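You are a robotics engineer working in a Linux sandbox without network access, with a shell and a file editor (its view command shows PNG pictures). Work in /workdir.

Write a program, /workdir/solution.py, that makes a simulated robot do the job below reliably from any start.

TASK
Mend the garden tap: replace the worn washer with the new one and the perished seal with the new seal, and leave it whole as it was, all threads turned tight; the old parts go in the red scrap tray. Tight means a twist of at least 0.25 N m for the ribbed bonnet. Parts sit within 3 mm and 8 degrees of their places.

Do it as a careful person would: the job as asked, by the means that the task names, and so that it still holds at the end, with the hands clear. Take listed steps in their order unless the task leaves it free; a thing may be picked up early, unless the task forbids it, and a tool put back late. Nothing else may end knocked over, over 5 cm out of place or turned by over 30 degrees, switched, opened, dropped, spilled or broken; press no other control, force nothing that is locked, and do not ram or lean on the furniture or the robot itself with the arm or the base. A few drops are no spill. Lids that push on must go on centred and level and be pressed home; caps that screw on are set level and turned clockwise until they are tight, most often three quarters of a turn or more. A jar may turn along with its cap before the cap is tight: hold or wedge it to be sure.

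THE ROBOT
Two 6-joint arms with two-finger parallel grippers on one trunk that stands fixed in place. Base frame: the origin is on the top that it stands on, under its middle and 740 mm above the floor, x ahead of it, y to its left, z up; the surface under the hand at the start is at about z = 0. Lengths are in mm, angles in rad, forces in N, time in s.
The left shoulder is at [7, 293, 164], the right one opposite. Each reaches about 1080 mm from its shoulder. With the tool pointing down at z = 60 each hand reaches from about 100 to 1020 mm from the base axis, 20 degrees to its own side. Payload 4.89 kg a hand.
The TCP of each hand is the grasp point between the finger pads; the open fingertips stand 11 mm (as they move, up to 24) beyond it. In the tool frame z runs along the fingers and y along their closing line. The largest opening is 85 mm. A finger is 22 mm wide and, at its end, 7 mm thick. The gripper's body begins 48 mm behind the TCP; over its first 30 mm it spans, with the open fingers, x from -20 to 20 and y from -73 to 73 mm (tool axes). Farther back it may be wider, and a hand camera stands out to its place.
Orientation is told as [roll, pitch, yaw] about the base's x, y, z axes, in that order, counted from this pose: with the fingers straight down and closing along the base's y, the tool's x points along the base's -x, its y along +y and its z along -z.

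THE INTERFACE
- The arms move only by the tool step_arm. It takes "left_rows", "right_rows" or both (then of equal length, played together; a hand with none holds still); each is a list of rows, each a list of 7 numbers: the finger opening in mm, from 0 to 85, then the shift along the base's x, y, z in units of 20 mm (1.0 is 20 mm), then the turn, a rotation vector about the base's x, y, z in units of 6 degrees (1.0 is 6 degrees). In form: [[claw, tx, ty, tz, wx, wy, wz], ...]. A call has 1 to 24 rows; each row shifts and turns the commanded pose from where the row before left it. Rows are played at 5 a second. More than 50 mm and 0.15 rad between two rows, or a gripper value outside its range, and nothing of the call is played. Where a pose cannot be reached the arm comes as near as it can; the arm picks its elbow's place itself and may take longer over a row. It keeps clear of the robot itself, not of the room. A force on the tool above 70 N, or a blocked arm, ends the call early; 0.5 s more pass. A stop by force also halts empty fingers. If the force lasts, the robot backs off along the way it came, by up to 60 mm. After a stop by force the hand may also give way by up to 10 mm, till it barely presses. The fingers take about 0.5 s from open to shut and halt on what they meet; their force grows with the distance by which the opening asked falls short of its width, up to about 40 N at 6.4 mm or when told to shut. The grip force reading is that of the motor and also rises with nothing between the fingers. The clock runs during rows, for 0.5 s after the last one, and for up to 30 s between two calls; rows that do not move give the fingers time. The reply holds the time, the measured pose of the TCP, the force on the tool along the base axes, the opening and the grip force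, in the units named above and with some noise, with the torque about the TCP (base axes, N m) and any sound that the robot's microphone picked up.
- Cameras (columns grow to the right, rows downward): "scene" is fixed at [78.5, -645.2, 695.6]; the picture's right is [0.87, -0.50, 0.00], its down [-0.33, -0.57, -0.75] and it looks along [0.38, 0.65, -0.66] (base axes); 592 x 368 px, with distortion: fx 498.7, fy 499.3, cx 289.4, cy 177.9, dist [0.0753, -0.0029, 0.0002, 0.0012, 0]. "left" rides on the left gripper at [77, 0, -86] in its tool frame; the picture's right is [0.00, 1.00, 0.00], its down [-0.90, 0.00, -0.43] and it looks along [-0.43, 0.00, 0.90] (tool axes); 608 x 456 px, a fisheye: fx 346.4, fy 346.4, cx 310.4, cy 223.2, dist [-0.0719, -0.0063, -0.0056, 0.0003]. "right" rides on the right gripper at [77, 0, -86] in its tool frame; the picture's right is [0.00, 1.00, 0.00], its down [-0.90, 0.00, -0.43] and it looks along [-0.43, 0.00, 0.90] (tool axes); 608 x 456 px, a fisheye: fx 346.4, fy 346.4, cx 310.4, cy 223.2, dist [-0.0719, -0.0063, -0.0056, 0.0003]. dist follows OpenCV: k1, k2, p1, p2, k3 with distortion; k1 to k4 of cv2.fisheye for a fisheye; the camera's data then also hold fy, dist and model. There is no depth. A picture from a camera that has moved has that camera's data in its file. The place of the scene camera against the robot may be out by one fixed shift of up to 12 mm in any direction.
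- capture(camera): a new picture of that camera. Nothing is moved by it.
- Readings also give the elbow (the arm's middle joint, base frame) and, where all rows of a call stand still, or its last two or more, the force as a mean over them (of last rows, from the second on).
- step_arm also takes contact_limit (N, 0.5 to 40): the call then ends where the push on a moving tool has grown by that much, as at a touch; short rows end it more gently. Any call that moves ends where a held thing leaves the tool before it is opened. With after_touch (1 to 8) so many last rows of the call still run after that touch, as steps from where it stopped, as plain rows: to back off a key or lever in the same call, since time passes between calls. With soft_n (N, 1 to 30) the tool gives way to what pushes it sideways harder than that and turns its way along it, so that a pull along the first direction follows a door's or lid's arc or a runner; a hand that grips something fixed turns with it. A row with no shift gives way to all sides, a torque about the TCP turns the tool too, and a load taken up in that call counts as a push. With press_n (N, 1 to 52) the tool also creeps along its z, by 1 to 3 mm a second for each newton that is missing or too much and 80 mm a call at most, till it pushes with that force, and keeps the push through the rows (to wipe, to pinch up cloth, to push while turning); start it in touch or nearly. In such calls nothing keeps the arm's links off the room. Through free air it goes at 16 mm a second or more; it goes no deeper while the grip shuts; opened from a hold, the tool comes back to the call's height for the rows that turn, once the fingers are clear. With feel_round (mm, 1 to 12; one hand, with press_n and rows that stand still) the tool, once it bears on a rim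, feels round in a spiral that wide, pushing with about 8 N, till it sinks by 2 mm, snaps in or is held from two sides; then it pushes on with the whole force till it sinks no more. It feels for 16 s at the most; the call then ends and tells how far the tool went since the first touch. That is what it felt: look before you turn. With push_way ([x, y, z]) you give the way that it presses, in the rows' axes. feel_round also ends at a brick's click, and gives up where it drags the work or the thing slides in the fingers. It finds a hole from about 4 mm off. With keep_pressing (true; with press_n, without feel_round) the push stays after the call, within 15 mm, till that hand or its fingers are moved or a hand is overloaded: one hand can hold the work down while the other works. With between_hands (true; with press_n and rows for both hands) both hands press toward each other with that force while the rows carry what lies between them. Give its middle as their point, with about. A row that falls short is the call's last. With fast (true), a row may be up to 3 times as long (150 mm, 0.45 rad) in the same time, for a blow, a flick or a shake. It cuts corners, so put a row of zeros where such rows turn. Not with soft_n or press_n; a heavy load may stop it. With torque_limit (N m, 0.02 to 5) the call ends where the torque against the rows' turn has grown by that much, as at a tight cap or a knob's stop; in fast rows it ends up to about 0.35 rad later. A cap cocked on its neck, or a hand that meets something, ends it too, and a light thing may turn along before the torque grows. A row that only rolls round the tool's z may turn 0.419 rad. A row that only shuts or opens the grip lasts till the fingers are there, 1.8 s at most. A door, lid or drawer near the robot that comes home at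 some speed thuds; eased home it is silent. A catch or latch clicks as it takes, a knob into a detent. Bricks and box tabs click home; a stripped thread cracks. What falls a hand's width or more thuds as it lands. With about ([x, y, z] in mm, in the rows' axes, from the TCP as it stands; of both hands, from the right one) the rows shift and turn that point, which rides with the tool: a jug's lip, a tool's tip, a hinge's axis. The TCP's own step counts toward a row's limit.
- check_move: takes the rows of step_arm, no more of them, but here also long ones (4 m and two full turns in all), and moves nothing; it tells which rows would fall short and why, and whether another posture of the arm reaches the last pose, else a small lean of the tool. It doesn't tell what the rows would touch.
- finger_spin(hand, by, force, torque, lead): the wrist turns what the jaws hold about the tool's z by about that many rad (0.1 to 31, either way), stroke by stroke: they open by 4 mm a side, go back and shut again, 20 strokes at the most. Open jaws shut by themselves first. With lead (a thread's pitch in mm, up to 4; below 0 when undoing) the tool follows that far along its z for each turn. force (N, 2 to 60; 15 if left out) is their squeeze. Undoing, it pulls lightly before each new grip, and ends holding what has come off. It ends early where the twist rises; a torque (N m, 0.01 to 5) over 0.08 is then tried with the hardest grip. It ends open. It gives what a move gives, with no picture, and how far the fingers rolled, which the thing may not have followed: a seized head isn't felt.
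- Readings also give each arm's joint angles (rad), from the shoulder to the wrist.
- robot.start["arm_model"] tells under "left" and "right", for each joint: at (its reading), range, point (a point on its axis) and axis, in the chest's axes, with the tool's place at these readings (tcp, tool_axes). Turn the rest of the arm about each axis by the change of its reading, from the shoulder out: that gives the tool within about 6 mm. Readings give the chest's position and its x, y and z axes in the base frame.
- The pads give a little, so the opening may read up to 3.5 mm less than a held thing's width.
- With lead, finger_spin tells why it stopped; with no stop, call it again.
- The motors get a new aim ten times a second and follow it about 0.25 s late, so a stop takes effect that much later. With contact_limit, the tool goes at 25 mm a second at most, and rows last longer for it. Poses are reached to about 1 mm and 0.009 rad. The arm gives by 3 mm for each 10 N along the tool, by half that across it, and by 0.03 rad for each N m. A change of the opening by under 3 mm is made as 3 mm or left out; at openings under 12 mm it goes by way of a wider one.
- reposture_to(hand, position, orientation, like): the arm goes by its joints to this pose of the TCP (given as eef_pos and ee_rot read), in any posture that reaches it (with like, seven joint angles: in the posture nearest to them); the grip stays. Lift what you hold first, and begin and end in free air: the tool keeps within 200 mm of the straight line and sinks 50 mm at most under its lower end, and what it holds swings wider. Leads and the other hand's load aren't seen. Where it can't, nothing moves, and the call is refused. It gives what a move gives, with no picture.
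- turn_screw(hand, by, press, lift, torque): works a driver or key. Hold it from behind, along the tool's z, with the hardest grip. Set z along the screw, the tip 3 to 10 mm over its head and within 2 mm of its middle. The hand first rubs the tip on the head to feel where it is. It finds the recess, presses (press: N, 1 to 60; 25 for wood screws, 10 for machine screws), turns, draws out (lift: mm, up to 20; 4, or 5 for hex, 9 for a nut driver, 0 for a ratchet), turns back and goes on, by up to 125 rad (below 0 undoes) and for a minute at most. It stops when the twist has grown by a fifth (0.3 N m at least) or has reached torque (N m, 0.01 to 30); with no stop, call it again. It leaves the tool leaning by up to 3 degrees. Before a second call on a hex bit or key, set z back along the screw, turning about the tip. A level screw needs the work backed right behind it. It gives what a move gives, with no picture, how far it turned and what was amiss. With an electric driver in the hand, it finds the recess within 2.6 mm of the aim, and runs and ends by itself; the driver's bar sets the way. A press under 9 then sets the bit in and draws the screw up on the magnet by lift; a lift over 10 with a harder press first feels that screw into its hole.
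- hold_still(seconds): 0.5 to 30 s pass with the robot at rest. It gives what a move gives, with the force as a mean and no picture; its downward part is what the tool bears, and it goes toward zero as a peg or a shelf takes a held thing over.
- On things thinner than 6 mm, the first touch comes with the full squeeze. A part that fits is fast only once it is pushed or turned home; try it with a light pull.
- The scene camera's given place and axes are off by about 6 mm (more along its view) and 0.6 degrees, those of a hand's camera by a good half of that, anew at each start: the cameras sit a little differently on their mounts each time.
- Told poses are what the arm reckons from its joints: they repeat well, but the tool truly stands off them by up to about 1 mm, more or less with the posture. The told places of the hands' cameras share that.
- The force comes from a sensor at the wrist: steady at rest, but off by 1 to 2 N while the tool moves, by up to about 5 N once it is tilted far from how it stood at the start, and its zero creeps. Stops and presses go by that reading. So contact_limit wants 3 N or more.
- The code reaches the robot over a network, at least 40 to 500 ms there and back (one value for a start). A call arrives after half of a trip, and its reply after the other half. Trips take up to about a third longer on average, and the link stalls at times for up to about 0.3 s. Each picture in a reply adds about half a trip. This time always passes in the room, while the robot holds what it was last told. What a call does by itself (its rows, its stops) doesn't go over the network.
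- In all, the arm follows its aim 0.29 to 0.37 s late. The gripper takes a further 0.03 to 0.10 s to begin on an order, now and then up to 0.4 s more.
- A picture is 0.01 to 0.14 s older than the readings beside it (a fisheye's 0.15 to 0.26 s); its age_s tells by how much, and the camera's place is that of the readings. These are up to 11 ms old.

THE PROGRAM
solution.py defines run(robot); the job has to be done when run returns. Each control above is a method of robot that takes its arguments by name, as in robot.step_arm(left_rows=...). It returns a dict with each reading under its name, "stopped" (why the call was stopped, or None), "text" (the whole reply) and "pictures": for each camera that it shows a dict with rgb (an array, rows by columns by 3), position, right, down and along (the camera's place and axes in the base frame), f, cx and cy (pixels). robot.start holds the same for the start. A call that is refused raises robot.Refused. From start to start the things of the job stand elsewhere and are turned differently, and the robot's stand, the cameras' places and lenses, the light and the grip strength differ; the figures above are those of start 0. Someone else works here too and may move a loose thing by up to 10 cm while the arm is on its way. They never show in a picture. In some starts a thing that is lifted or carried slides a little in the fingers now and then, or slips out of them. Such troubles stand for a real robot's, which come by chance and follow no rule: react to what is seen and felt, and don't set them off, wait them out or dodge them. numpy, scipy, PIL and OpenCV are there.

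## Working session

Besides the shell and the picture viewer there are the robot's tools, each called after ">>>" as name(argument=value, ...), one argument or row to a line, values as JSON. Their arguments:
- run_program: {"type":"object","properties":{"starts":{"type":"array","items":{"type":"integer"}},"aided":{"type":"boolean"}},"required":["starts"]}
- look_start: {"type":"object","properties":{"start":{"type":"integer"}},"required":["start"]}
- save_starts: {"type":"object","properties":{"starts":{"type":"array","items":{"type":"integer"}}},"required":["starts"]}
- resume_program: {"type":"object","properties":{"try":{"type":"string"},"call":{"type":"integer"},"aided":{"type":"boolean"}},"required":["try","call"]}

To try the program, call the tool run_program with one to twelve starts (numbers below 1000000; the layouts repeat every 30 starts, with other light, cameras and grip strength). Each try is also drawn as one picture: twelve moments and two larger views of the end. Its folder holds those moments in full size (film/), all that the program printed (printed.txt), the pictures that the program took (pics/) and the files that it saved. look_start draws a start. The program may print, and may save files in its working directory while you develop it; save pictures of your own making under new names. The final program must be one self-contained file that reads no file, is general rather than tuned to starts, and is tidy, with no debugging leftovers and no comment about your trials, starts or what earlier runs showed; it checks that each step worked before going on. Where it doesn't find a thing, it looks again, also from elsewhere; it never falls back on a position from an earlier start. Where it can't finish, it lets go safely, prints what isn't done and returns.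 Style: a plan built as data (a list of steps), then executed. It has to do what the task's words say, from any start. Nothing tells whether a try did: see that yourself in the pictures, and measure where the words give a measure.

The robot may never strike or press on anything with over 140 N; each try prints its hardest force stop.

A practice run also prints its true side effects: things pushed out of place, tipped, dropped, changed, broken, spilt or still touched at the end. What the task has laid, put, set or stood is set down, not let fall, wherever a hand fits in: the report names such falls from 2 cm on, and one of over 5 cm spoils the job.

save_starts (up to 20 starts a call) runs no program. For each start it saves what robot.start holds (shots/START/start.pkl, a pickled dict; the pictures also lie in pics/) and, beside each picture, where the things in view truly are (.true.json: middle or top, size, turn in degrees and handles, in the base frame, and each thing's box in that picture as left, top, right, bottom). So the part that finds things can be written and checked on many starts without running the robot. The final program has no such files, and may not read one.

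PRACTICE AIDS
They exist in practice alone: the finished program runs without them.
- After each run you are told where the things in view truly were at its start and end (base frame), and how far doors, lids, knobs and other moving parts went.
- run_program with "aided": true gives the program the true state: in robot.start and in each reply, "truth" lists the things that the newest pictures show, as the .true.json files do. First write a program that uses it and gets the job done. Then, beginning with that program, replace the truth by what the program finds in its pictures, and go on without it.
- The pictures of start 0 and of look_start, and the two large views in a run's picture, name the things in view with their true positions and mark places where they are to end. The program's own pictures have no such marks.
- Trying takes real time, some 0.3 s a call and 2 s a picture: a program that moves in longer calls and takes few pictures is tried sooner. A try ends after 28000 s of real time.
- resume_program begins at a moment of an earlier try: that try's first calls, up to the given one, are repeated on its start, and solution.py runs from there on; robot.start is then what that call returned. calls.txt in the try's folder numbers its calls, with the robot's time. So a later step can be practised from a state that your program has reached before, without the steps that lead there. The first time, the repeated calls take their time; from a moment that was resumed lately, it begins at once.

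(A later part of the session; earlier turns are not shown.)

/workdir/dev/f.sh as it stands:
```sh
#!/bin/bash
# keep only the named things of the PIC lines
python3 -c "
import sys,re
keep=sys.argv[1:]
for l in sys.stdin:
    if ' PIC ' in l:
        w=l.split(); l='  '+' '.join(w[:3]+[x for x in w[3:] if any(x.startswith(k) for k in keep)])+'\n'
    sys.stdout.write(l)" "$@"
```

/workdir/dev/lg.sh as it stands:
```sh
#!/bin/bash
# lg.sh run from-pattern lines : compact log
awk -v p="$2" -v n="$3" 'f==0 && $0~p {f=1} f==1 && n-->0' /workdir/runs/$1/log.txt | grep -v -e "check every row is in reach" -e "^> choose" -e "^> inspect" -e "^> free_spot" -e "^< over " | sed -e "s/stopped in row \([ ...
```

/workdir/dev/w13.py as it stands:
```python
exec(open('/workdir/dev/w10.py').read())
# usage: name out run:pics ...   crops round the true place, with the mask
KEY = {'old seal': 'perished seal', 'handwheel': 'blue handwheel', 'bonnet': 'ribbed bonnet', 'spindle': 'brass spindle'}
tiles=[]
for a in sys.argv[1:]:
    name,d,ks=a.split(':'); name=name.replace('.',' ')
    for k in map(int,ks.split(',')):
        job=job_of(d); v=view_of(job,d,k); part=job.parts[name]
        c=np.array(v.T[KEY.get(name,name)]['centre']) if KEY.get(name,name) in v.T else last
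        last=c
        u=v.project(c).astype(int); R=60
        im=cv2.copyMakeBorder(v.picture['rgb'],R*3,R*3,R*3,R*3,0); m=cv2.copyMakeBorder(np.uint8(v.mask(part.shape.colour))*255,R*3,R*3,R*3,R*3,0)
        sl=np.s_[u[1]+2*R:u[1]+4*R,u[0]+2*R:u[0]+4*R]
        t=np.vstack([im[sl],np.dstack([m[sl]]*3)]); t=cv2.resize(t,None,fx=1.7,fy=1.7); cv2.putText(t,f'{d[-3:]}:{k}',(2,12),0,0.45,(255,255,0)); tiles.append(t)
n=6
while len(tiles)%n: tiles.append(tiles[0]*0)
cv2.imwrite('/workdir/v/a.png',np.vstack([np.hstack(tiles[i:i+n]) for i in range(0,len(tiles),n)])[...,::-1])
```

>>> run_program(
  starts=[278,281,287,298,279,273,294,284,299,290,275,291],
  aided=true,
)

```text
start 278: the program ran to its end; ended at 1431 s after 778 calls; force stops 1, the hardest at 70 N; side effects: none; picture: runs/063_start278/film.png
truly, at the start (base frame, mm): new washer middle [48.0, -92.0, 16.0], turned -116.0 degrees; new seal middle [286.0, -181.0, 21.0], turned -78.0 degrees; ribbed bonnet middle [268.0, 0.0, 110.0], turned -90.0 degrees; blue handwheel middle [268.0, 0.0, 152.0], turned -90.0 degrees; perished seal middle [268.0, 0.0, 90.0], turned -90.0 degrees; tap scrap top [288.0, 250.0, 4.0], turned -90.0 degrees; garden tap leaflet middle [534.0, -80.0, 133.0], turned -103.0 degrees; lid middle [678.0, 480.0, 153.0], turned -90.0 degrees; penetrating oil can middle [678.0, 480.0, 81.0], turned -90.0 degrees; red scrap tray middle [288.0, 250.0, 11.0], turned -90.0 degrees
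truly, at the end (base frame, mm): new seal middle [268.0, 0.0, 90.0], turned -13.0 degrees; ribbed bonnet middle [268.0, 0.0, 110.0], turned -149.0 degrees; blue handwheel middle [268.0, 1.0, 152.0], turned -90.0 degrees; worn washer middle [288.0, 278.0, 20.0], turned 15.0 degrees; perished seal middle [289.0, 225.0, 6.0], turned 105.0 degrees; tap scrap top [288.0, 249.0, 4.0], turned -90.0 degrees; single bobbin block middle [291.0, -178.0, 11.0], turned -78.0 degrees; garden tap leaflet middle [534.0, -80.0, 133.0], turned -103.0 degrees; red scrap tray middle [288.0, 249.0, 11.0], turned -90.0 degrees
unscrew the bonnet: the bonnet slipped out of the fingers
unscrew the bonnet: the bonnet slipped out of the fingers
The tap is mended.

start 281: the program ran to its end; ended at 657 s after 386 calls; force stops 0; side effects: none; picture: runs/063_start281/film.png
truly, at the start (base frame, mm): new washer middle [53.0, -80.0, 16.0], turned -63.0 degrees; new seal middle [381.0, -150.0, 21.0], turned -93.0 degrees; brass spindle middle [218.0, -50.0, 125.0], turned -90.0 degrees; ribbed bonnet middle [218.0, -50.0, 110.0], turned -90.0 degrees; blue handwheel middle [218.0, -50.0, 152.0], turned -90.0 degrees; perished seal middle [218.0, -50.0, 90.0], turned -90.0 degrees; tap scrap top [238.0, 200.0, 4.0], turned -90.0 degrees; lid middle [628.0, 430.0, 153.0], turned -90.0 degrees; garden tap leaflet middle [579.0, -71.0, 133.0], turned -96.0 degrees; penetrating oil can middle [628.0, 430.0, 81.0], turned -90.0 degrees
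truly, at the end (base frame, mm): new seal middle [218.0, -50.0, 90.0], turned -167.0 degrees; brass spindle middle [217.0, -50.0, 125.0], turned -87.0 degrees; ribbed bonnet middle [218.0, -50.0, 110.0], turned -48.0 degrees; blue handwheel middle [217.0, -50.0, 152.0], turned -103.0 degrees; worn washer middle [239.0, 228.0, 20.0], turned 1.0 degrees; perished seal middle [239.0, 175.0, 6.0], turned 119.0 degrees; tap scrap top [239.0, 199.0, 4.0], turned -90.0 degrees; single bobbin block middle [381.0, -149.0, 11.0], turned -93.0 degrees; red scrap tray middle [239.0, 199.0, 11.0], turned -90.0 degrees; garden tap leaflet middle [579.0, -71.0, 133.0], turned -96.0 degrees
unscrew the bonnet: the bonnet slipped out of the fingers
screw the bonnet on tight: the bonnet slipped out of the fingers
The tap is mended.

start 287: the program ran to its end; ended at 360 s after 219 calls; force stops 0; side effects: tap bonnet on the floor; picture: runs/063_start287/film.png
truly, at the start (base frame, mm): new washer middle [94.0, -210.0, 16.0], turned -29.0 degrees; new seal middle [220.0, -211.0, 21.0], turned -91.0 degrees; ribbed bonnet middle [218.0, -50.0, 110.0], turned -90.0 degrees; blue handwheel middle [218.0, -50.0, 152.0], turned -90.0 degrees; perished seal middle [218.0, -50.0, 90.0], turned -90.0 degrees; tap scrap top [238.0, 200.0, 4.0], turned -90.0 degrees; garden tap leaflet middle [502.0, -177.0, 133.0], turned -96.0 degrees
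truly, at the end (base frame, mm): new washer middle [94.0, -210.0, 16.0], turned -29.0 degrees; new seal middle [220.0, -211.0, 21.0], turned -91.0 degrees; brass spindle middle [218.0, -49.0, 125.0], turned -90.0 degrees; ribbed bonnet middle [-634.0, -180.0, -720.0], turned -69.0 degrees; blue handwheel middle [321.0, -72.0, 11.0], turned 30.0 degrees; perished seal middle [219.0, -50.0, 90.0], turned -90.0 degrees; tap scrap top [238.0, 200.0, 4.0], turned -90.0 degrees; garden tap leaflet middle [502.0, -177.0, 133.0], turned -96.0 degrees; single bobbin block middle [220.0, -211.0, 11.0], turned -91.0 degrees
unscrew the bonnet: the bonnet slipped out of the fingers
unscrew the bonnet: the bonnet is not to be seen
unscrew the bonnet: the bonnet is not to be seen
unscrew the bonnet: the bonnet is not to be seen
Not done: unscrew the bonnet; lift out the spindle; take out the worn washer and ease the new seal up on its bobbin; put the worn washer in the scrap tray; put the perished seal in the scrap tray; hang the new seal on the neck; put in the new washer; lay the new seal on its seat; put the spindle back; screw the bonnet on tight; press the handwheel on; take the hand clear

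start 298: the program ran to its end; ended at 866 s after 527 calls; force stops 0; side effects: none; picture: runs/063_start298/film.png
truly, at the start (base frame, mm): new washer middle [184.0, -303.0, 16.0], turned -76.0 degrees; new seal middle [442.0, -105.0, 21.0], turned -52.0 degrees; ribbed bonnet middle [268.0, -50.0, 110.0], turned -90.0 degrees; blue handwheel middle [268.0, -50.0, 152.0], turned -90.0 degrees; perished seal middle [268.0, -50.0, 90.0], turned -90.0 degrees; tap scrap top [288.0, 200.0, 4.0], turned -90.0 degrees; garden tap leaflet middle [619.0, -91.0, 133.0], turned -91.0 degrees; single bobbin block middle [442.0, -105.0, 11.0], turned -52.0 degrees; lid middle [678.0, 430.0, 153.0], turned -90.0 degrees; red scrap tray middle [288.0, 200.0, 11.0], turned -90.0 degrees
truly, at the end (base frame, mm): new washer middle [268.0, -50.0, 104.0], turned -121.0 degrees; new seal middle [269.0, -50.0, 90.0], turned -10.0 degrees; ribbed bonnet middle [268.0, -50.0, 110.0], turned -4.0 degrees; blue handwheel middle [268.0, -51.0, 152.0], turned -90.0 degrees; worn washer middle [287.0, 228.0, 20.0], turned -1.0 degrees; perished seal middle [289.0, 172.0, 6.0], turned 119.0 degrees; tap scrap top [290.0, 198.0, 4.0], turned -90.0 degrees; single bobbin block middle [436.0, -110.0, 11.0], turned -51.0 degrees; red scrap tray middle [290.0, 198.0, 11.0], turned -90.0 degrees; garden tap leaflet middle [619.0, -91.0, 133.0], turned -91.0 degrees
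unscrew the bonnet: the bonnet slipped out of the fingers
hang the new seal on the neck: the new seal slipped out of the fingers
screw the bonnet on tight: the bonnet slipped out of the fingers
screw the bonnet on tight: the bonnet slipped out of the fingers
screw the bonnet on tight: the bonnet slipped out of the fingers
The tap is mended.

start 279: the program ran to its end; ended at 602 s after 387 calls; force stops 0; side effects: none; picture: runs/063_start279/film.png
truly, at the start (base frame, mm): new washer middle [235.0, -278.0, 16.0], turned -43.0 degrees; new seal middle [168.0, -187.0, 21.0], turned -60.0 degrees; brass spindle middle [168.0, -50.0, 125.0], turned -90.0 degrees; ribbed bonnet middle [168.0, -50.0, 110.0], turned -90.0 degrees; blue handwheel middle [168.0, -50.0, 152.0], turned -90.0 degrees; perished seal middle [168.0, -50.0, 90.0], turned -90.0 degrees; tap scrap top [188.0, 200.0, 4.0], turned -90.0 degrees; lid middle [578.0, 430.0, 153.0], turned -90.0 degrees; garden tap leaflet middle [386.0, -188.0, 133.0], turned -93.0 degrees; steel parts dish middle [548.0, -570.0, 21.0], turned -90.0 degrees
truly, at the end (base frame, mm): new washer middle [168.0, -50.0, 104.0], turned -89.0 degrees; new seal middle [168.0, -50.0, 90.0], turned -17.0 degrees; ribbed bonnet middle [168.0, -50.0, 110.0], turned 72.0 degrees; blue handwheel middle [167.0, -50.0, 152.0], turned -90.0 degrees; worn washer middle [185.0, 230.0, 20.0], turned -76.0 degrees; perished seal middle [185.0, 178.0, 6.0], turned -29.0 degrees; tap scrap top [186.0, 202.0, 4.0], turned -91.0 degrees; single bobbin block middle [171.0, -184.0, 11.0], turned -60.0 degrees; garden tap leaflet middle [386.0, -188.0, 133.0], turned -93.0 degrees; red scrap tray middle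 [186.0, 202.0, 11.0], turned -91.0 degrees
unscrew the bonnet: the bonnet slipped out of the fingers
screw the bonnet on tight: the bonnet slipped out of the fingers
The tap is mended.

start 273: the program ran to its end; ended at 629 s after 323 calls; force stops 0; side effects: none; picture: runs/063_start273/film.png
truly, at the start (base frame, mm): new washer middle [141.0, -212.0, 16.0], turned 104.0 degrees; new seal middle [321.0, -153.0, 21.0], turned -57.0 degrees; brass spindle middle [218.0, -100.0, 125.0], turned -90.0 degrees; ribbed bonnet middle [218.0, -100.0, 110.0], turned -90.0 degrees; blue handwheel middle [218.0, -100.0, 152.0], turned -90.0 degrees; perished seal middle [218.0, -100.0, 90.0], turned -90.0 degrees; tap scrap top [238.0, 150.0, 4.0], turned -90.0 degrees; garden tap leaflet middle [513.0, -85.0, 133.0], turned -94.0 degrees; steel parts dish middle [598.0, -620.0, 21.0], turned -90.0 degrees; single bobbin block middle [321.0, -153.0, 11.0], turned -57.0 degrees
truly, at the end (base frame, mm): new washer middle [218.0, -100.0, 104.0], turned 29.0 degrees; new seal middle [219.0, -100.0, 90.0], turned 25.0 degrees; ribbed bonnet middle [218.0, -100.0, 110.0], turned -136.0 degrees; blue handwheel middle [218.0, -99.0, 152.0], turned -90.0 degrees; worn washer middle [238.0, 179.0, 20.0], turned 0.0 degrees; perished seal middle [240.0, 124.0, 6.0], turned 120.0 degrees; tap scrap top [238.0, 150.0, 4.0], turned -90.0 degrees; single bobbin block middle [326.0, -152.0, 11.0], turned -56.0 degrees; garden tap leaflet middle [513.0, -85.0, 133.0], turned -94.0 degrees; red scrap tray middle [238.0, 150.0, 11.0], turned -90.0 degrees
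unscrew the bonnet: the bonnet slipped out of the fingers
The tap is mended.

start 294: the program ran to its end; ended at 312 s after 173 calls; force stops 2, the hardest at 88 N; side effects: none; picture: runs/063_start294/film.png
truly, at the start (base frame, mm): new washer middle [216.0, -247.0, 16.0], turned -41.0 degrees; new seal middle [285.0, -242.0, 21.0], turned -94.0 degrees; brass spindle middle [218.0, -100.0, 125.0], turned -90.0 degrees; ribbed bonnet middle [218.0, -100.0, 110.0], turned -90.0 degrees; blue handwheel middle [218.0, -100.0, 152.0], turned -90.0 degrees; perished seal middle [218.0, -100.0, 90.0], turned -90.0 degrees; tap scrap top [238.0, 150.0, 4.0], turned -90.0 degrees; garden tap leaflet middle [493.0, 18.0, 133.0], turned -98.0 degrees; steel parts dish middle [598.0, -620.0, 21.0], turned -90.0 degrees
truly, at the end (base frame, mm): new washer middle [216.0, -247.0, 16.0], turned -41.0 degrees; new seal middle [285.0, -242.0, 21.0], turned -94.0 degrees; brass spindle middle [218.0, -99.0, 125.0], turned -90.0 degrees; ribbed bonnet middle [246.0, -53.0, 29.0], turned -114.0 degrees; blue handwheel middle [120.0, -136.0, 11.0], turned 0.0 degrees; perished seal middle [218.0, -100.0, 90.0], turned -90.0 degrees; tap scrap top [238.0, 150.0, 4.0], turned -90.0 degrees; garden tap leaflet middle [535.0, 37.0, 133.0], turned -96.0 degrees; single bobbin block middle [285.0, -242.0, 11.0], turned -94.0 degrees
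unscrew the bonnet: the bonnet slipped out of the fingers
unscrew the bonnet: the bonnet slipped out of the fingers
unscrew the bonnet: the arm did not get there
unscrew the bonnet: the arm did not get there
Not done: unscrew the bonnet; lift out the spindle; take out the worn washer and ease the new seal up on its bobbin; put the worn washer in the scrap tray; put the perished seal in the scrap tray; hang the new seal on the neck; put in the new washer; lay the new seal on its seat; put the spindle back; screw the bonnet on tight; press the handwheel on; take the hand clear

start 284: the program ran to its end; ended at 955 s after 500 calls; force stops 0; side effects: none; picture: runs/063_start284/film.png
truly, at the start (base frame, mm): new washer middle [472.0, -76.0, 16.0], turned 128.0 degrees; new seal middle [305.0, -138.0, 21.0], turned -90.0 degrees; ribbed bonnet middle [268.0, 0.0, 110.0], turned -90.0 degrees; blue handwheel middle [268.0, 0.0, 152.0], turned -90.0 degrees; perished seal middle [268.0, 0.0, 90.0], turned -90.0 degrees; tap scrap top [288.0, 250.0, 4.0], turned -90.0 degrees; lid middle [678.0, 480.0, 153.0], turned -90.0 degrees; garden tap leaflet middle [611.0, -72.0, 133.0], turned -87.0 degrees; penetrating oil can middle [678.0, 480.0, 81.0], turned -90.0 degrees; red scrap tray middle [288.0, 250.0, 11.0], turned -90.0 degrees; single bobbin block middle [305.0, -138.0, 11.0], turned -90.0 degrees
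truly, at the end (base frame, mm): new washer middle [268.0, 1.0, 104.0], turned 66.0 degrees; new seal middle [268.0, 0.0, 90.0], turned 180.0 degrees; brass spindle middle [268.0, 1.0, 125.0], turned -85.0 degrees; ribbed bonnet middle [268.0, 0.0, 110.0], turned -48.0 degrees; blue handwheel middle [268.0, 1.0, 152.0], turned -90.0 degrees; worn washer middle [290.0, 278.0, 20.0], turned 0.0 degrees; perished seal middle [288.0, 227.0, 6.0], turned 121.0 degrees; tap scrap top [289.0, 249.0, 4.0], turned -90.0 degrees; single bobbin block middle [311.0, -139.0, 11.0], turned -90.0 degrees; red scrap tray middle [289.0, 249.0, 11.0], turned -90.0 degrees; garden tap leaflet middle [611.0, -72.0, 133.0], turned -87.0 degrees
unscrew the bonnet: the bonnet slipped out of the fingers
put the spindle back: the spindle slipped out of the fingers
put the spindle back: the spindle slipped out of the fingers
put the spindle back: the spindle slipped out of the fingers
screw the bonnet on tight: the bonnet slipped out of the fingers
The tap is mended.

start 299: the program ran to its end; ended at 443 s after 252 calls; force stops 0; side effects: none; picture: runs/063_start299/film.png
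truly, at the start (base frame, mm): new washer middle [397.0, -203.0, 16.0], turned 33.0 degrees; new seal middle [238.0, -329.0, 21.0], turned -128.0 degrees; brass spindle middle [218.0, -150.0, 125.0], turned -90.0 degrees; ribbed bonnet middle [218.0, -150.0, 110.0], turned -90.0 degrees; blue handwheel middle [218.0, -150.0, 152.0], turned -90.0 degrees; perished seal middle [218.0, -150.0, 90.0], turned -90.0 degrees; tap scrap top [311.0, -141.0, 4.0], turned 85.0 degrees; garden tap leaflet middle [578.0, -84.0, 133.0], turned -82.0 degrees; steel parts dish middle [598.0, -670.0, 21.0], turned -90.0 degrees; lid middle [628.0, 330.0, 153.0], turned -90.0 degrees; red scrap tray middle [311.0, -141.0, 11.0], turned 85.0 degrees
truly, at the end (base frame, mm): new washer middle [218.0, -150.0, 104.0], turned 123.0 degrees; new seal middle [218.0, -151.0, 98.0], turned -63.0 degrees; brass spindle middle [308.0, -12.0, 30.0], turned -3.0 degrees; ribbed bonnet middle [333.0, -264.0, 19.0], turned 67.0 degrees; blue handwheel middle [125.0, -100.0, 11.0], turned 0.0 degrees; worn washer middle [313.0, -111.0, 20.0], turned -35.0 degrees; perished seal middle [309.0, -166.0, 6.0], turned 45.0 degrees; tap scrap top [311.0, -141.0, 4.0], turned 85.0 degrees; red scrap tray middle [311.0, -141.0, 11.0], turned 85.0 degrees; single bobbin block middle [239.0, -328.0, 11.0], turned -128.0 degrees; garden tap leaflet middle [578.0, -84.0, 133.0], turned -82.0 degrees
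unscrew the bonnet: the bonnet slipped out of the fingers
lay the new seal on its seat: the arm did not get there
lay the new seal on its seat: the arm did not get there
lay the new seal on its seat: the arm did not get there
lay the new seal on its seat: the arm did not get there
Not done: lay the new seal on its seat; put the spindle back; screw the bonnet on tight; press the handwheel on; take the hand clear

start 290: the program ran to its end; ended at 624 s after 505 calls; force stops 0; side effects: none; picture: runs/063_start290/film.png
truly, at the start (base frame, mm): new washer middle [369.0, -137.0, 16.0], turned 108.0 degrees; new seal middle [223.0, -263.0, 21.0], turned -81.0 degrees; ribbed bonnet middle [268.0, -50.0, 110.0], turned -90.0 degrees; blue handwheel middle [268.0, -50.0, 152.0], turned -90.0 degrees; perished seal middle [268.0, -50.0, 90.0], turned -90.0 degrees; tap scrap top [288.0, 200.0, 4.0], turned -90.0 degrees; garden tap leaflet middle [615.0, -90.0, 133.0], turned -84.0 degrees; lid middle [678.0, 430.0, 153.0], turned -90.0 degrees; red scrap tray middle [288.0, 200.0, 11.0], turned -90.0 degrees
truly, at the end (base frame, mm): new washer middle [369.0, -137.0, 16.0], turned 108.0 degrees; new seal middle [223.0, -263.0, 21.0], turned -81.0 degrees; brass spindle middle [268.0, -42.0, 126.0], turned -90.0 degrees; ribbed bonnet middle [275.0, -28.0, 145.0], turned -42.0 degrees; blue handwheel middle [168.0, -80.0, 11.0], turned 0.0 degrees; perished seal middle [268.0, -50.0, 90.0], turned -90.0 degrees; tap scrap top [288.0, 200.0, 4.0], turned -90.0 degrees; garden tap leaflet middle [615.0, -90.0, 133.0], turned -84.0 degrees; red scrap tray middle [288.0, 200.0, 11.0], turned -90.0 degrees
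unscrew the bonnet: the bonnet slipped out of the fingers
unscrew the bonnet: the bonnet is not to be seen
unscrew the bonnet: the bonnet is not to be seen
unscrew the bonnet: the bonnet is not to be seen
Not done: unscrew the bonnet; lift out the spindle; take out the worn washer and ease the new seal up on its bobbin; put the worn washer in the scrap tray; put the perished seal in the scrap tray; hang the new seal on the neck; put in the new washer; lay the new seal on its seat; put the spindle back; screw the bonnet on tight; press the handwheel on; take the hand clear

start 275: the program ran to its end; ended at 359 s after 277 calls; force stops 0; side effects: none; picture: runs/063_start275/film.png
truly, at the start (base frame, mm): new washer middle [347.0, -120.0, 16.0], turned 162.0 degrees; new seal middle [209.0, -248.0, 21.0], turned -114.0 degrees; brass spindle middle [268.0, -100.0, 125.0], turned -90.0 degrees; ribbed bonnet middle [268.0, -100.0, 110.0], turned -90.0 degrees; blue handwheel middle [268.0, -100.0, 152.0], turned -90.0 degrees; perished seal middle [268.0, -100.0, 90.0], turned -90.0 degrees; tap scrap top [288.0, 150.0, 4.0], turned -90.0 degrees; garden tap leaflet middle [566.0, -129.0, 133.0], turned -106.0 degrees; steel parts dish middle [648.0, -620.0, 21.0], turned -90.0 degrees
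truly, at the end (base frame, mm): new washer middle [347.0, -120.0, 16.0], turned 162.0 degrees; new seal middle [209.0, -248.0, 21.0], turned -114.0 degrees; brass spindle middle [269.0, -99.0, 125.0], turned -90.0 degrees; ribbed bonnet middle [775.0, 84.0, 18.0], turned 56.0 degrees; blue handwheel middle [165.0, -88.0, 11.0], turned 0.0 degrees; perished seal middle [268.0, -100.0, 90.0], turned -90.0 degrees; tap scrap top [288.0, 150.0, 4.0], turned -90.0 degrees; garden tap leaflet middle [566.0, -129.0, 133.0], turned -106.0 degrees; red scrap tray middle [288.0, 150.0, 11.0], turned -90.0 degrees
unscrew the bonnet: the bonnet slipped out of the fingers
unscrew the bonnet: the bonnet is not to be seen
unscrew the bonnet: the bonnet is not to be seen
unscrew the bonnet: the bonnet is not to be seen
Not done: unscrew the bonnet; lift out the spindle; take out the worn washer and ease the new seal up on its bobbin; put the worn washer in the scrap tray; put the perished seal in the scrap tray; hang the new seal on the neck; put in the new washer; lay the new seal on its seat; put the spindle back; screw the bonnet on tight; press the handwheel on; take the hand clear

start 291: the program ran to its end; ended at 618 s after 357 calls; force stops 0; side effects: none; picture: runs/063_start291/film.png
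truly, at the start (base frame, mm): new washer middle [247.0, -236.0, 16.0], turned -34.0 degrees; new seal middle [262.0, -102.0, 21.0], turned -108.0 degrees; ribbed bonnet middle [218.0, 50.0, 110.0], turned -90.0 degrees; blue handwheel middle [218.0, 50.0, 152.0], turned -90.0 degrees; perished seal middle [218.0, 50.0, 90.0], turned -90.0 degrees; tap scrap top [238.0, 300.0, 4.0], turned -90.0 degrees; lid middle [628.0, 530.0, 153.0], turned -90.0 degrees; penetrating oil can middle [628.0, 530.0, 81.0], turned -90.0 degrees; garden tap leaflet middle [487.0, 31.0, 133.0], turned -97.0 degrees
truly, at the end (base frame, mm): new washer middle [217.0, 50.0, 104.0], turned 57.0 degrees; new seal middle [218.0, 50.0, 90.0], turned -17.0 degrees; ribbed bonnet middle [218.0, 50.0, 110.0], turned -122.0 degrees; blue handwheel middle [218.0, 49.0, 152.0], turned -90.0 degrees; worn washer middle [238.0, 328.0, 20.0], turned -14.0 degrees; perished seal middle [240.0, 273.0, 6.0], turned 135.0 degrees; tap scrap top [238.0, 300.0, 4.0], turned -90.0 degrees; single bobbin block middle [268.0, -102.0, 11.0], turned -108.0 degrees; garden tap leaflet middle [487.0, 31.0, 133.0], turned -97.0 degrees; red scrap tray middle [238.0, 300.0, 11.0], turned -90.0 degrees
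unscrew the bonnet: the bonnet slipped out of the fingers
The tap is mended.
```

```bash
cd /workdir; grep -n DROP runs/063*/log.txt | cut -c10-90; dev/lg.sh 063_start299 '> seat_new_seal' 45 220 | dev/f.sh newseal
```

```text
start273/log.txt:102:DROP bonnet [217.8, -100.1, 169.4]
start275/log.txt:109:DROP bonnet [304.0, -72.2, 202.5]
start278/log.txt:103:DROP bonnet [268.4, 0.8, 177.9]
start278/log.txt:274:DROP bonnet [163.3, 16.0, 206.4]
start279/log.txt:105:DROP bonnet [167.3, -50.3, 186.0]
start279/log.txt:491:DROP bonnet [223.4, 331.2, 204.9]
start281/log.txt:101:DROP bonnet [217.4, -48.9, 145.2]
start281/log.txt:488:DROP bonnet [150.2, -102.5, 205.9]
start284/log.txt:103:DROP bonnet [267.9, 1.1, 148.0]
start284/log.txt:770:DROP bonnet [337.6, -6.7, 206.1]
start287/log.txt:109:DROP bonnet [197.8, -57.3, 203.9]
start290/log.txt:108:DROP bonnet [286.6, -44.0, 203.6]
start291/log.txt:108:DROP bonnet [246.1, 68.7, 203.1]
start294/log.txt:103:DROP bonnet [217.9, -99.0, 163.1]
start294/log.txt:130:DROP bonnet [308.4, -21.3, 204.4]
start298/log.txt:104:DROP bonnet [266.6, -50.6, 166.6]
start298/log.txt:733:DROP bonnet [254.2, -46.9, 205.4]
start299/log.txt:101:DROP bonnet [217.1, -151.1, 185.9]
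> seat_new_seal [] 
> on_neck ['new seal'] 
  #222 step1 t386 [217.6,-149.8,168.8] [~,-0.002] F [-0.3,0.3,0.0] Tz 0.01 w 23.5  
  #223 step2 t387 [218.3,-150.7,164.7] [~,-0.002] F [0.0,0.2,0.4] Tz 0.02 w 46.2  
  #224 PIC 31 newseal[218,-151,98]/27
  #225 step8 t390 [217.2,-150.4,164.9] [~,-1.568] F [-0.4,0.4,0.6] Tz 0.01 w 46.2  
  #226 PIC 32 newseal[218,-151,98]/27
< on_neck True
   AT new seal tap [ 217.19 -151.8    99.85] tilt 28 way -111 [sc 1.00 al 0.73 seen 0.82 ov 0.70]
> level_seal ['new seal'] 
  #227 step8 t395 [207.0,-175.7,148.4] [0.0,0.496,-1.932] F [-0.3,0.3,0.0] Tz -0.02 w 46.2  
  #228 step5 t397 [215.1,-158.9,127.2] [-0.005,0.489,-1.936] F [-0.1,-0.1,0.2] Tz 0.01 w 46.2  ["right hand out of reach,approached as far as the arm can: row 4 (row 4: the arm would meet the robot's body; "]
<! level_seal Trouble('the arm did not get there') 
<! seat_new_seal Trouble('the arm did not get there') 
> recover [] 
  #229 step1 t398 [214.4,-159.1,168.1] [-0.005,0.489,-1.936] F [-0.1,-0.2,-0.4] Tz 0.0 w 46.2  
> seat_new_seal [] 
> on_neck ['new seal'] 
  #230 step1 t399 [214.5,-159.2,168.5] [-0.005,0.489,-1.936] F [-0.2,0.0,-0.5] Tz 0.0 w 46.2  
  #231 step7 t401 [217.3,-150.0,165.0] [~,-1.565] F [-0.1,0.1,0.5] Tz 0.01 w 46.2  
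  #232 PIC 33 newseal[218,-151,98]/27
  #233 step8 t404 [217.3,-150.0,165.2] [~,0.002] F [-0.2,0.6,0.1] Tz 0.02 w 46.2  
  #234 PIC 34 newseal[218,-151,98]/27
< on_neck True
   AT new seal tap [ 217.27 -151.89   99.95] tilt 28 way -110 [sc 0.99 al 0.73 seen 0.83 ov 0.70]
> level_seal ['new seal'] 
  #235 step18 t410 [207.9,-175.8,148.6] [0.002,0.487,-1.929] F [-0.7,-0.2,-0.1] Tz -0.02 w 46.2  
  #236 step5 t412 [214.6,-158.8,127.3] [0.002,0.487,-1.927] F [-0.1,-0.2,0.0] Tz 0.02 w 46.2  ["right hand out of reach,approached as far as the arm can: row 4 (row 4: the arm would meet the robot's body; "]
<! level_seal Trouble('the arm did not get there') 
<! seat_new_seal Trouble('the arm did not get there') 
> recover [] 
  #237 step1 t413 [214.6,-158.8,168.3] [0.002,0.485,-1.927] F [-0.3,-0.1,-0.4] Tz -0.01 w 46.2  
> seat_new_seal [] 
> on_neck ['new seal'] 
  #238 step1 t414 [214.6,-158.8,168.8] [0.002,0.485,-1.927] F [-0.2,0.0,-0.4] Tz -0.01 w 46.2  
  #239 step7 t416 [217.2,-150.3,164.8] [~,-1.567] F [-0.2,0.4,0.5] Tz 0.02 w 46.2  
  #240 PIC 35 newseal[218,-151,98]/27
  #241 step8 t419 [216.9,-150.2,164.7] [~,0.0] F [-0.1,0.4,0.2] Tz 0.02 w 46.2  
  #242 PIC 36 newseal[218,-151,98]/27
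< on_neck True
   AT new seal tap [ 217.21 -151.83   99.72] tilt 28 way -110 [sc 0.99 al 0.74 seen 0.82 ov 0.70]
> level_seal ['new seal'] 
  #243 step18 t426 [208.1,-175.4,148.7] [0.002,0.487,-1.918] F [-0.5,-0.1,-0.1] Tz -0.01 w 46.2  
  #244 step5 t428 [214.5,-158.3,125.5] [0.002,0.487,-1.916] F [-0.3,0.1,0.1] Tz -0.01 w 46.2  ["right hand out of reach,approached as far as the arm can: row 4 (row 4: the arm would meet the robot's body; "]
<! level_seal Trouble('the arm did not get there') 
```

```bash
cd /workdir; dev/lg.sh 063_start294 'DROP' 200 230 | dev/f.sh bonnet | grep -v -e "^> study" -e "^< study" -e "search" -e "locate" -e "recognise" -e "w 70" -e "w 69" -e "^> choose" | cut -c1-230 | head -130; grep -n -B8 -A3 "force on the tool above\|above 70\|force stop" runs/063_start278/log.txt | cut -c1-220 | head -40
```

```text
DROP bonnet [217.9,-99.0,163.1]
  #77 step2 t156 [217.9,-99.1,163.0] [~,-2.988] F [-1.3,-0.3,-0.4] Tz 0.0 w 10.0  
  #78 step24 t157 [217.9,-99.0,163.0] [~,-2.988] F [-0.9,0.1,0.3] Tz -0.01 w 10.0 {cl: 3.0} ['TOUCH 2l']
  #79 step2 t159 [217.9,-99.1,162.9] [~,-2.988] F [-1.3,-0.1,-0.8] Tz 0.0 w 56.4  
<! draw_out Trouble('the bonnet slipped out of the fingers') 
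<! unscrew_bonnet Trouble('the bonnet slipped out of the fingers') 
> recover [] 
  #80 step1 t160 [217.8,-99.4,203.3] [~,-2.988] F [-0.6,-0.7,-0.4] Tz -0.01 w 56.4  
> unscrew_bonnet [] 
> take_off ['bonnet'] 
> fetch ['bonnet'] 
> grasp_in_tap ['bonnet',-1.57] 
  #81 step15 t164 [219.0,-98.8,187.1] [~,-1.569] F [-0.5,-0.7,0.7] Tz 0.01 w 56.4  
  #82 step2 t166 [219.0,-98.8,187.2] [~,-1.569] F [-0.8,-0.6,0.7] Tz 0.01 w 56.4  
  #83 step2 t167 [218.5,-100.3,187.4] [~,-1.569] F [-0.6,-0.6,0.5] Tz 0.01 w 56.4  
  #84 step15 t171 [218.0,-100.4,123.4] [~,-1.569] F [-0.6,-0.2,0.3] Tz 0.02 w 56.4 {cl: 5.0} 
> grasp ['bonnet'] 
  #85 step2 t174 [218.0,-100.3,123.5] [~,-1.569] F [-0.6,-0.2,0.2] Tz 0.01 w 38.9  
< grasp True
< grasp_in_tap True
> draw_out [] 
  #86 step16 t178 [218.0,-100.1,184.5] [~,-1.569] F [-1.1,-0.3,-0.4] Tz -0.01 w 38.9  
> put_aside [] 
< choose [308.57,-20.99,23.6,-1.05,-0.0,-0.0]
  #88 step8 t181 [308.4,-21.3,204.4] [~,-1.049] F [-0.9,-0.2,0.5] Tz 0.01 w 55.9  ['heard: thud']
DROP bonnet [308.4,-21.3,204.4]
  #89 step2 t182 [308.4,-21.3,204.4] [~,-1.049] F [-1.1,-0.6,0.6] Tz 0.0 w 0.0  
  #90 step2 t185 [308.4,-21.3,204.3] [~,-1.049] F [-1.0,-0.4,0.5] Tz 0.01 w 55.9  
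<! put_aside Trouble('the bonnet slipped out of the fingers') 
<! take_off Trouble('the bonnet slipped out of the fingers') 
<! unscrew_bonnet Trouble('the bonnet slipped out of the fingers') 
> recover [] 
> unscrew_bonnet [] 
> take_off ['bonnet'] 
  #93 PIC 12 bonnet[246,-53,29]/180
  #96 PIC 13 bonnet[246,-53,29]/180
  #99 PIC 14 bonnet[246,-53,29]/180
   AT bonnet lost [307.81 -20.37  18.5 ] tilt 0 way 0 [sc 1.00 al 1.00 seen 1.00 ov 0.72]
  #101 step16 t199 [307.6,-20.7,330.8] [~,0.004] F [-0.8,-0.1,-0.4] Tz -0.01 w 84.8  
  #102 PIC 15 bonnet[246,-53,29]/180
  #105 PIC 16 bonnet[246,-53,29]/180
  #108 PIC 17 bonnet[246,-53,29]/180
  #111 PIC 18 bonnet[246,-53,29]/180
   AT bonnet lost [307.81 -20.37  18.5 ] tilt 0 way 0 [sc 0.83 al 0.82 seen 0.83 ov 0.72]
  #113 step24 t220 [330.3,-189.3,330.3] [~,0.005] F [-0.5,-0.1,0.1] Tz 0.0 w 84.8  
  #114 PIC 19 bonnet[246,-53,29]/180
  #116 step5 t223 [190.5,-170.6,329.9] [~,-0.004] F [0.3,-0.3,0.3] Tz 0.0 w 84.8  
  #117 PIC 20 bonnet[246,-53,29]/180
  #119 step8 t226 [199.9,130.4,329.6] [~,-0.004] F [0.0,-1.1,-0.7] Tz 0.02 w 84.8  
  #120 PIC 21 bonnet[246,-53,29]/180
  #122 step4 t229 [330.1,109.9,330.0] [~,0.005] F [-0.5,-0.3,-0.4] Tz 0.01 w 84.8  
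  #123 PIC 22 bonnet[246,-53,29]/180
  #125 step23 t235 [299.0,-59.0,330.0] [~,3.0] F [-0.3,0.4,0.0] Tz 0.01 w 84.8  
  #126 PIC 23 bonnet[246,-53,29]/180
  #128 step23 t242 [318.9,-330.0,329.9] [~,0.005] F [-0.2,-0.4,0.1] Tz -0.01 w 84.8  
  #129 PIC 24 bonnet[246,-53,29]/180
<! study Trouble('the arm did not get there') 
<! take_off Trouble('the arm did not get there') 
<! unscrew_bonnet Trouble('the arm did not get there') 
> recover [] 
> unscrew_bonnet [] 
> take_off ['bonnet'] 
  #134 PIC 25 bonnet[246,-53,29]/180
  #137 PIC 26 bonnet[246,-53,29]/180
  #140 PIC 27 bonnet[246,-53,29]/180
   AT bonnet lost [307.81 -20.37  18.5 ] tilt 0 way 0 [sc 0.83 al 0.82 seen 0.83 ov 0.72]
  #142 step16 t263 [307.6,-20.5,330.1] [~,-0.002] F [-1.6,-0.4,-0.2] Tz 0.0 w 84.8  
  #143 PIC 28 bonnet[246,-53,29]/180
  #146 PIC 29 bonnet[246,-53,29]/180
  #149 PIC 30 bonnet[246,-53,29]/180
  #152 PIC 31 bonnet[246,-53,29]/180
   AT bonnet lost [307.81 -20.37  18.5 ] tilt 0 way 0 [sc 0.85 al 0.81 seen 0.87 ov 0.74]
  #155 step24 t285 [330.4,-190.5,329.7] [~,-0.007] F [-0.1,-0.8,-0.4] Tz 0.01 w 84.8  
  #156 PIC 32 bonnet[246,-53,29]/180
  #158 step5 t288 [189.9,-170.8,329.3] [~,-0.005] F [-0.2,0.0,1.0] Tz 0.01 w 84.8  
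  #159 PIC 33 bonnet[246,-53,29]/180
  #161 step8 t291 [199.6,129.9,329.9] [~,0.003] F [-0.9,-0.4,0.3] Tz 0.0 w 84.8  
  #162 PIC 34 bonnet[246,-53,29]/180
  #164 step4 t294 [330.8,110.3,330.1] [~,0.003] F [-0.3,-0.9,0.0] Tz 0.02 w 84.8  
  #165 PIC 35 bonnet[246,-53,29]/180
  #167 step23 t300 [299.2,-59.0,329.7] [~,2.996] F [-1.1,-0.2,0.2] Tz 0.01 w 84.8  
  #168 PIC 36 bonnet[246,-53,29]/180
  #170 step23 t307 [318.8,-330.1,329.7] [~,0.0] F [-0.2,-0.2,0.7] Tz 0.01 w 84.8  
  #171 PIC 37 bonnet[246,-53,29]/180
<! study Trouble('the arm did not get there') 
<! take_off Trouble('the arm did not get there') 
<! unscrew_bonnet Trouble('the arm did not get there') 
> recover [] 
```

```bash
cd /workdir; grep -n -A6 "PIC 24" runs/063_start294/log.txt | cut -c1-330;  grep -n -A6 "PIC 37" runs/063_start294/log.txt | cut -c1-330; grep -n "> study" runs/063_start294/log.txt; grep -n -B9 -A3 "70 N\|too hard\|over 70\|limit" runs/063_start278/log.txt | grep -v contact_limit | grep -i "stopped" | cut -c1-300 | head; grep -n "stopped in" runs/063_start278/log.txt | grep -v "changed by" | cut -c1-300
```

```text
186:  #129 PIC 24 newwash[216,-247,16] newseal[285,-242,21] spindle[218,-99,125] bonnet[246,-53,29]/180 handwhe[120,-136,11] perseal[218,-100,90] block[285,-242,11]
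187-> study ['bonnet', [540.15, -175.85, 0.0]] 
188-  #130 check every row is in reach
189-  #131 step21 t248 [541.4, -174.8, 217.5] [0.005, -0.005, 2.096] F [-3.0, -1.0, 5.0] Tz -0.02 w 70.0  ['stopped in row 20 (right hand): the force on the tool passed its limit at 70 N (the readings are from after th']
190-<! study Trouble('the arm did not get there') 
191-<! search Trouble('the arm did not get there') 
192-<! take_off Trouble('the arm did not get there') 
245:  #171 PIC 37 newwash[216,-247,16] newseal[285,-242,21] spindle[218,-99,125] bonnet[246,-53,29]/180 handwhe[120,-136,11] perseal[218,-100,90] block[285,-242,11]
246-> study ['bonnet', [558.07, -171.18, 0.0]] 
247-  #172 check every row is in reach
248-  #173 step18 t312 [559.2, -173.6, 218.7] [0.033, 0.035, -2.065] F [-1.4, -0.8, 0.6] Tz 0.04 w 70.3  ['stopped in row 18 (right hand): the force on the tool passed its limit at 88 N (the readings are from after th']
249-<! study Trouble('the arm did not get there') 
250-<! search Trouble('the arm did not get there') 
251-<! take_off Trouble('the arm did not get there') 
140:> study ['bonnet', [307.81, -20.37, 0.0]] 
156:> study ['bonnet', [245.46, -54.31, 0.0]] 
187:> study ['bonnet', [540.15, -175.85, 0.0]] 
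198:> study ['bonnet', [307.81, -20.37, 0.0]] 
214:> study ['bonnet', [245.18, -54.67, 0.0]] 
246:> study ['bonnet', [558.07, -171.18, 0.0]] 
436:  #267 step2 t500 [224.2, 84.0, 37.8] [-0.003, -0.359, 0.145] F [-0.3, 1.0, 1.8] Tz -0.08 w 49.3  ['stopped in row 1 (right hand): the force on the tool passed its limit at 70 N (the readings are from after the']
1259:  #745 step24 t1375 [267.8, -0.2, 115.2] [0.0, 0.004, -1.032] F [0.7, -1.0, 1.4] Tz -0.18 w 37.5 {'torque_limit': 0.12} ['stopped in row 23 (right hand): the torque grew by the amount asked; the commanded pose is now the measured on']
436:  #267 step2 t500 [224.2, 84.0, 37.8] [-0.003, -0.359, 0.145] F [-0.3, 1.0, 1.8] Tz -0.08 w 49.3  ['stopped in row 1 (right hand): the force on the tool passed its limit at 70 N (the readings are from after the']
1259:  #745 step24 t1375 [267.8, -0.2, 115.2] [0.0, 0.004, -1.032] F [0.7, -1.0, 1.4] Tz -0.18 w 37.5 {'torque_limit': 0.12} ['stopped in row 23 (right hand): the torque grew by the amount asked; the commanded pose is now the measured on']
```

```bash
cd /workdir; python dev/w13.py bonnet:063_start294:12,13,14,16,17,18 bonnet:063_start290:12,13,14,15,16,17
```

```text
(no output)
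```

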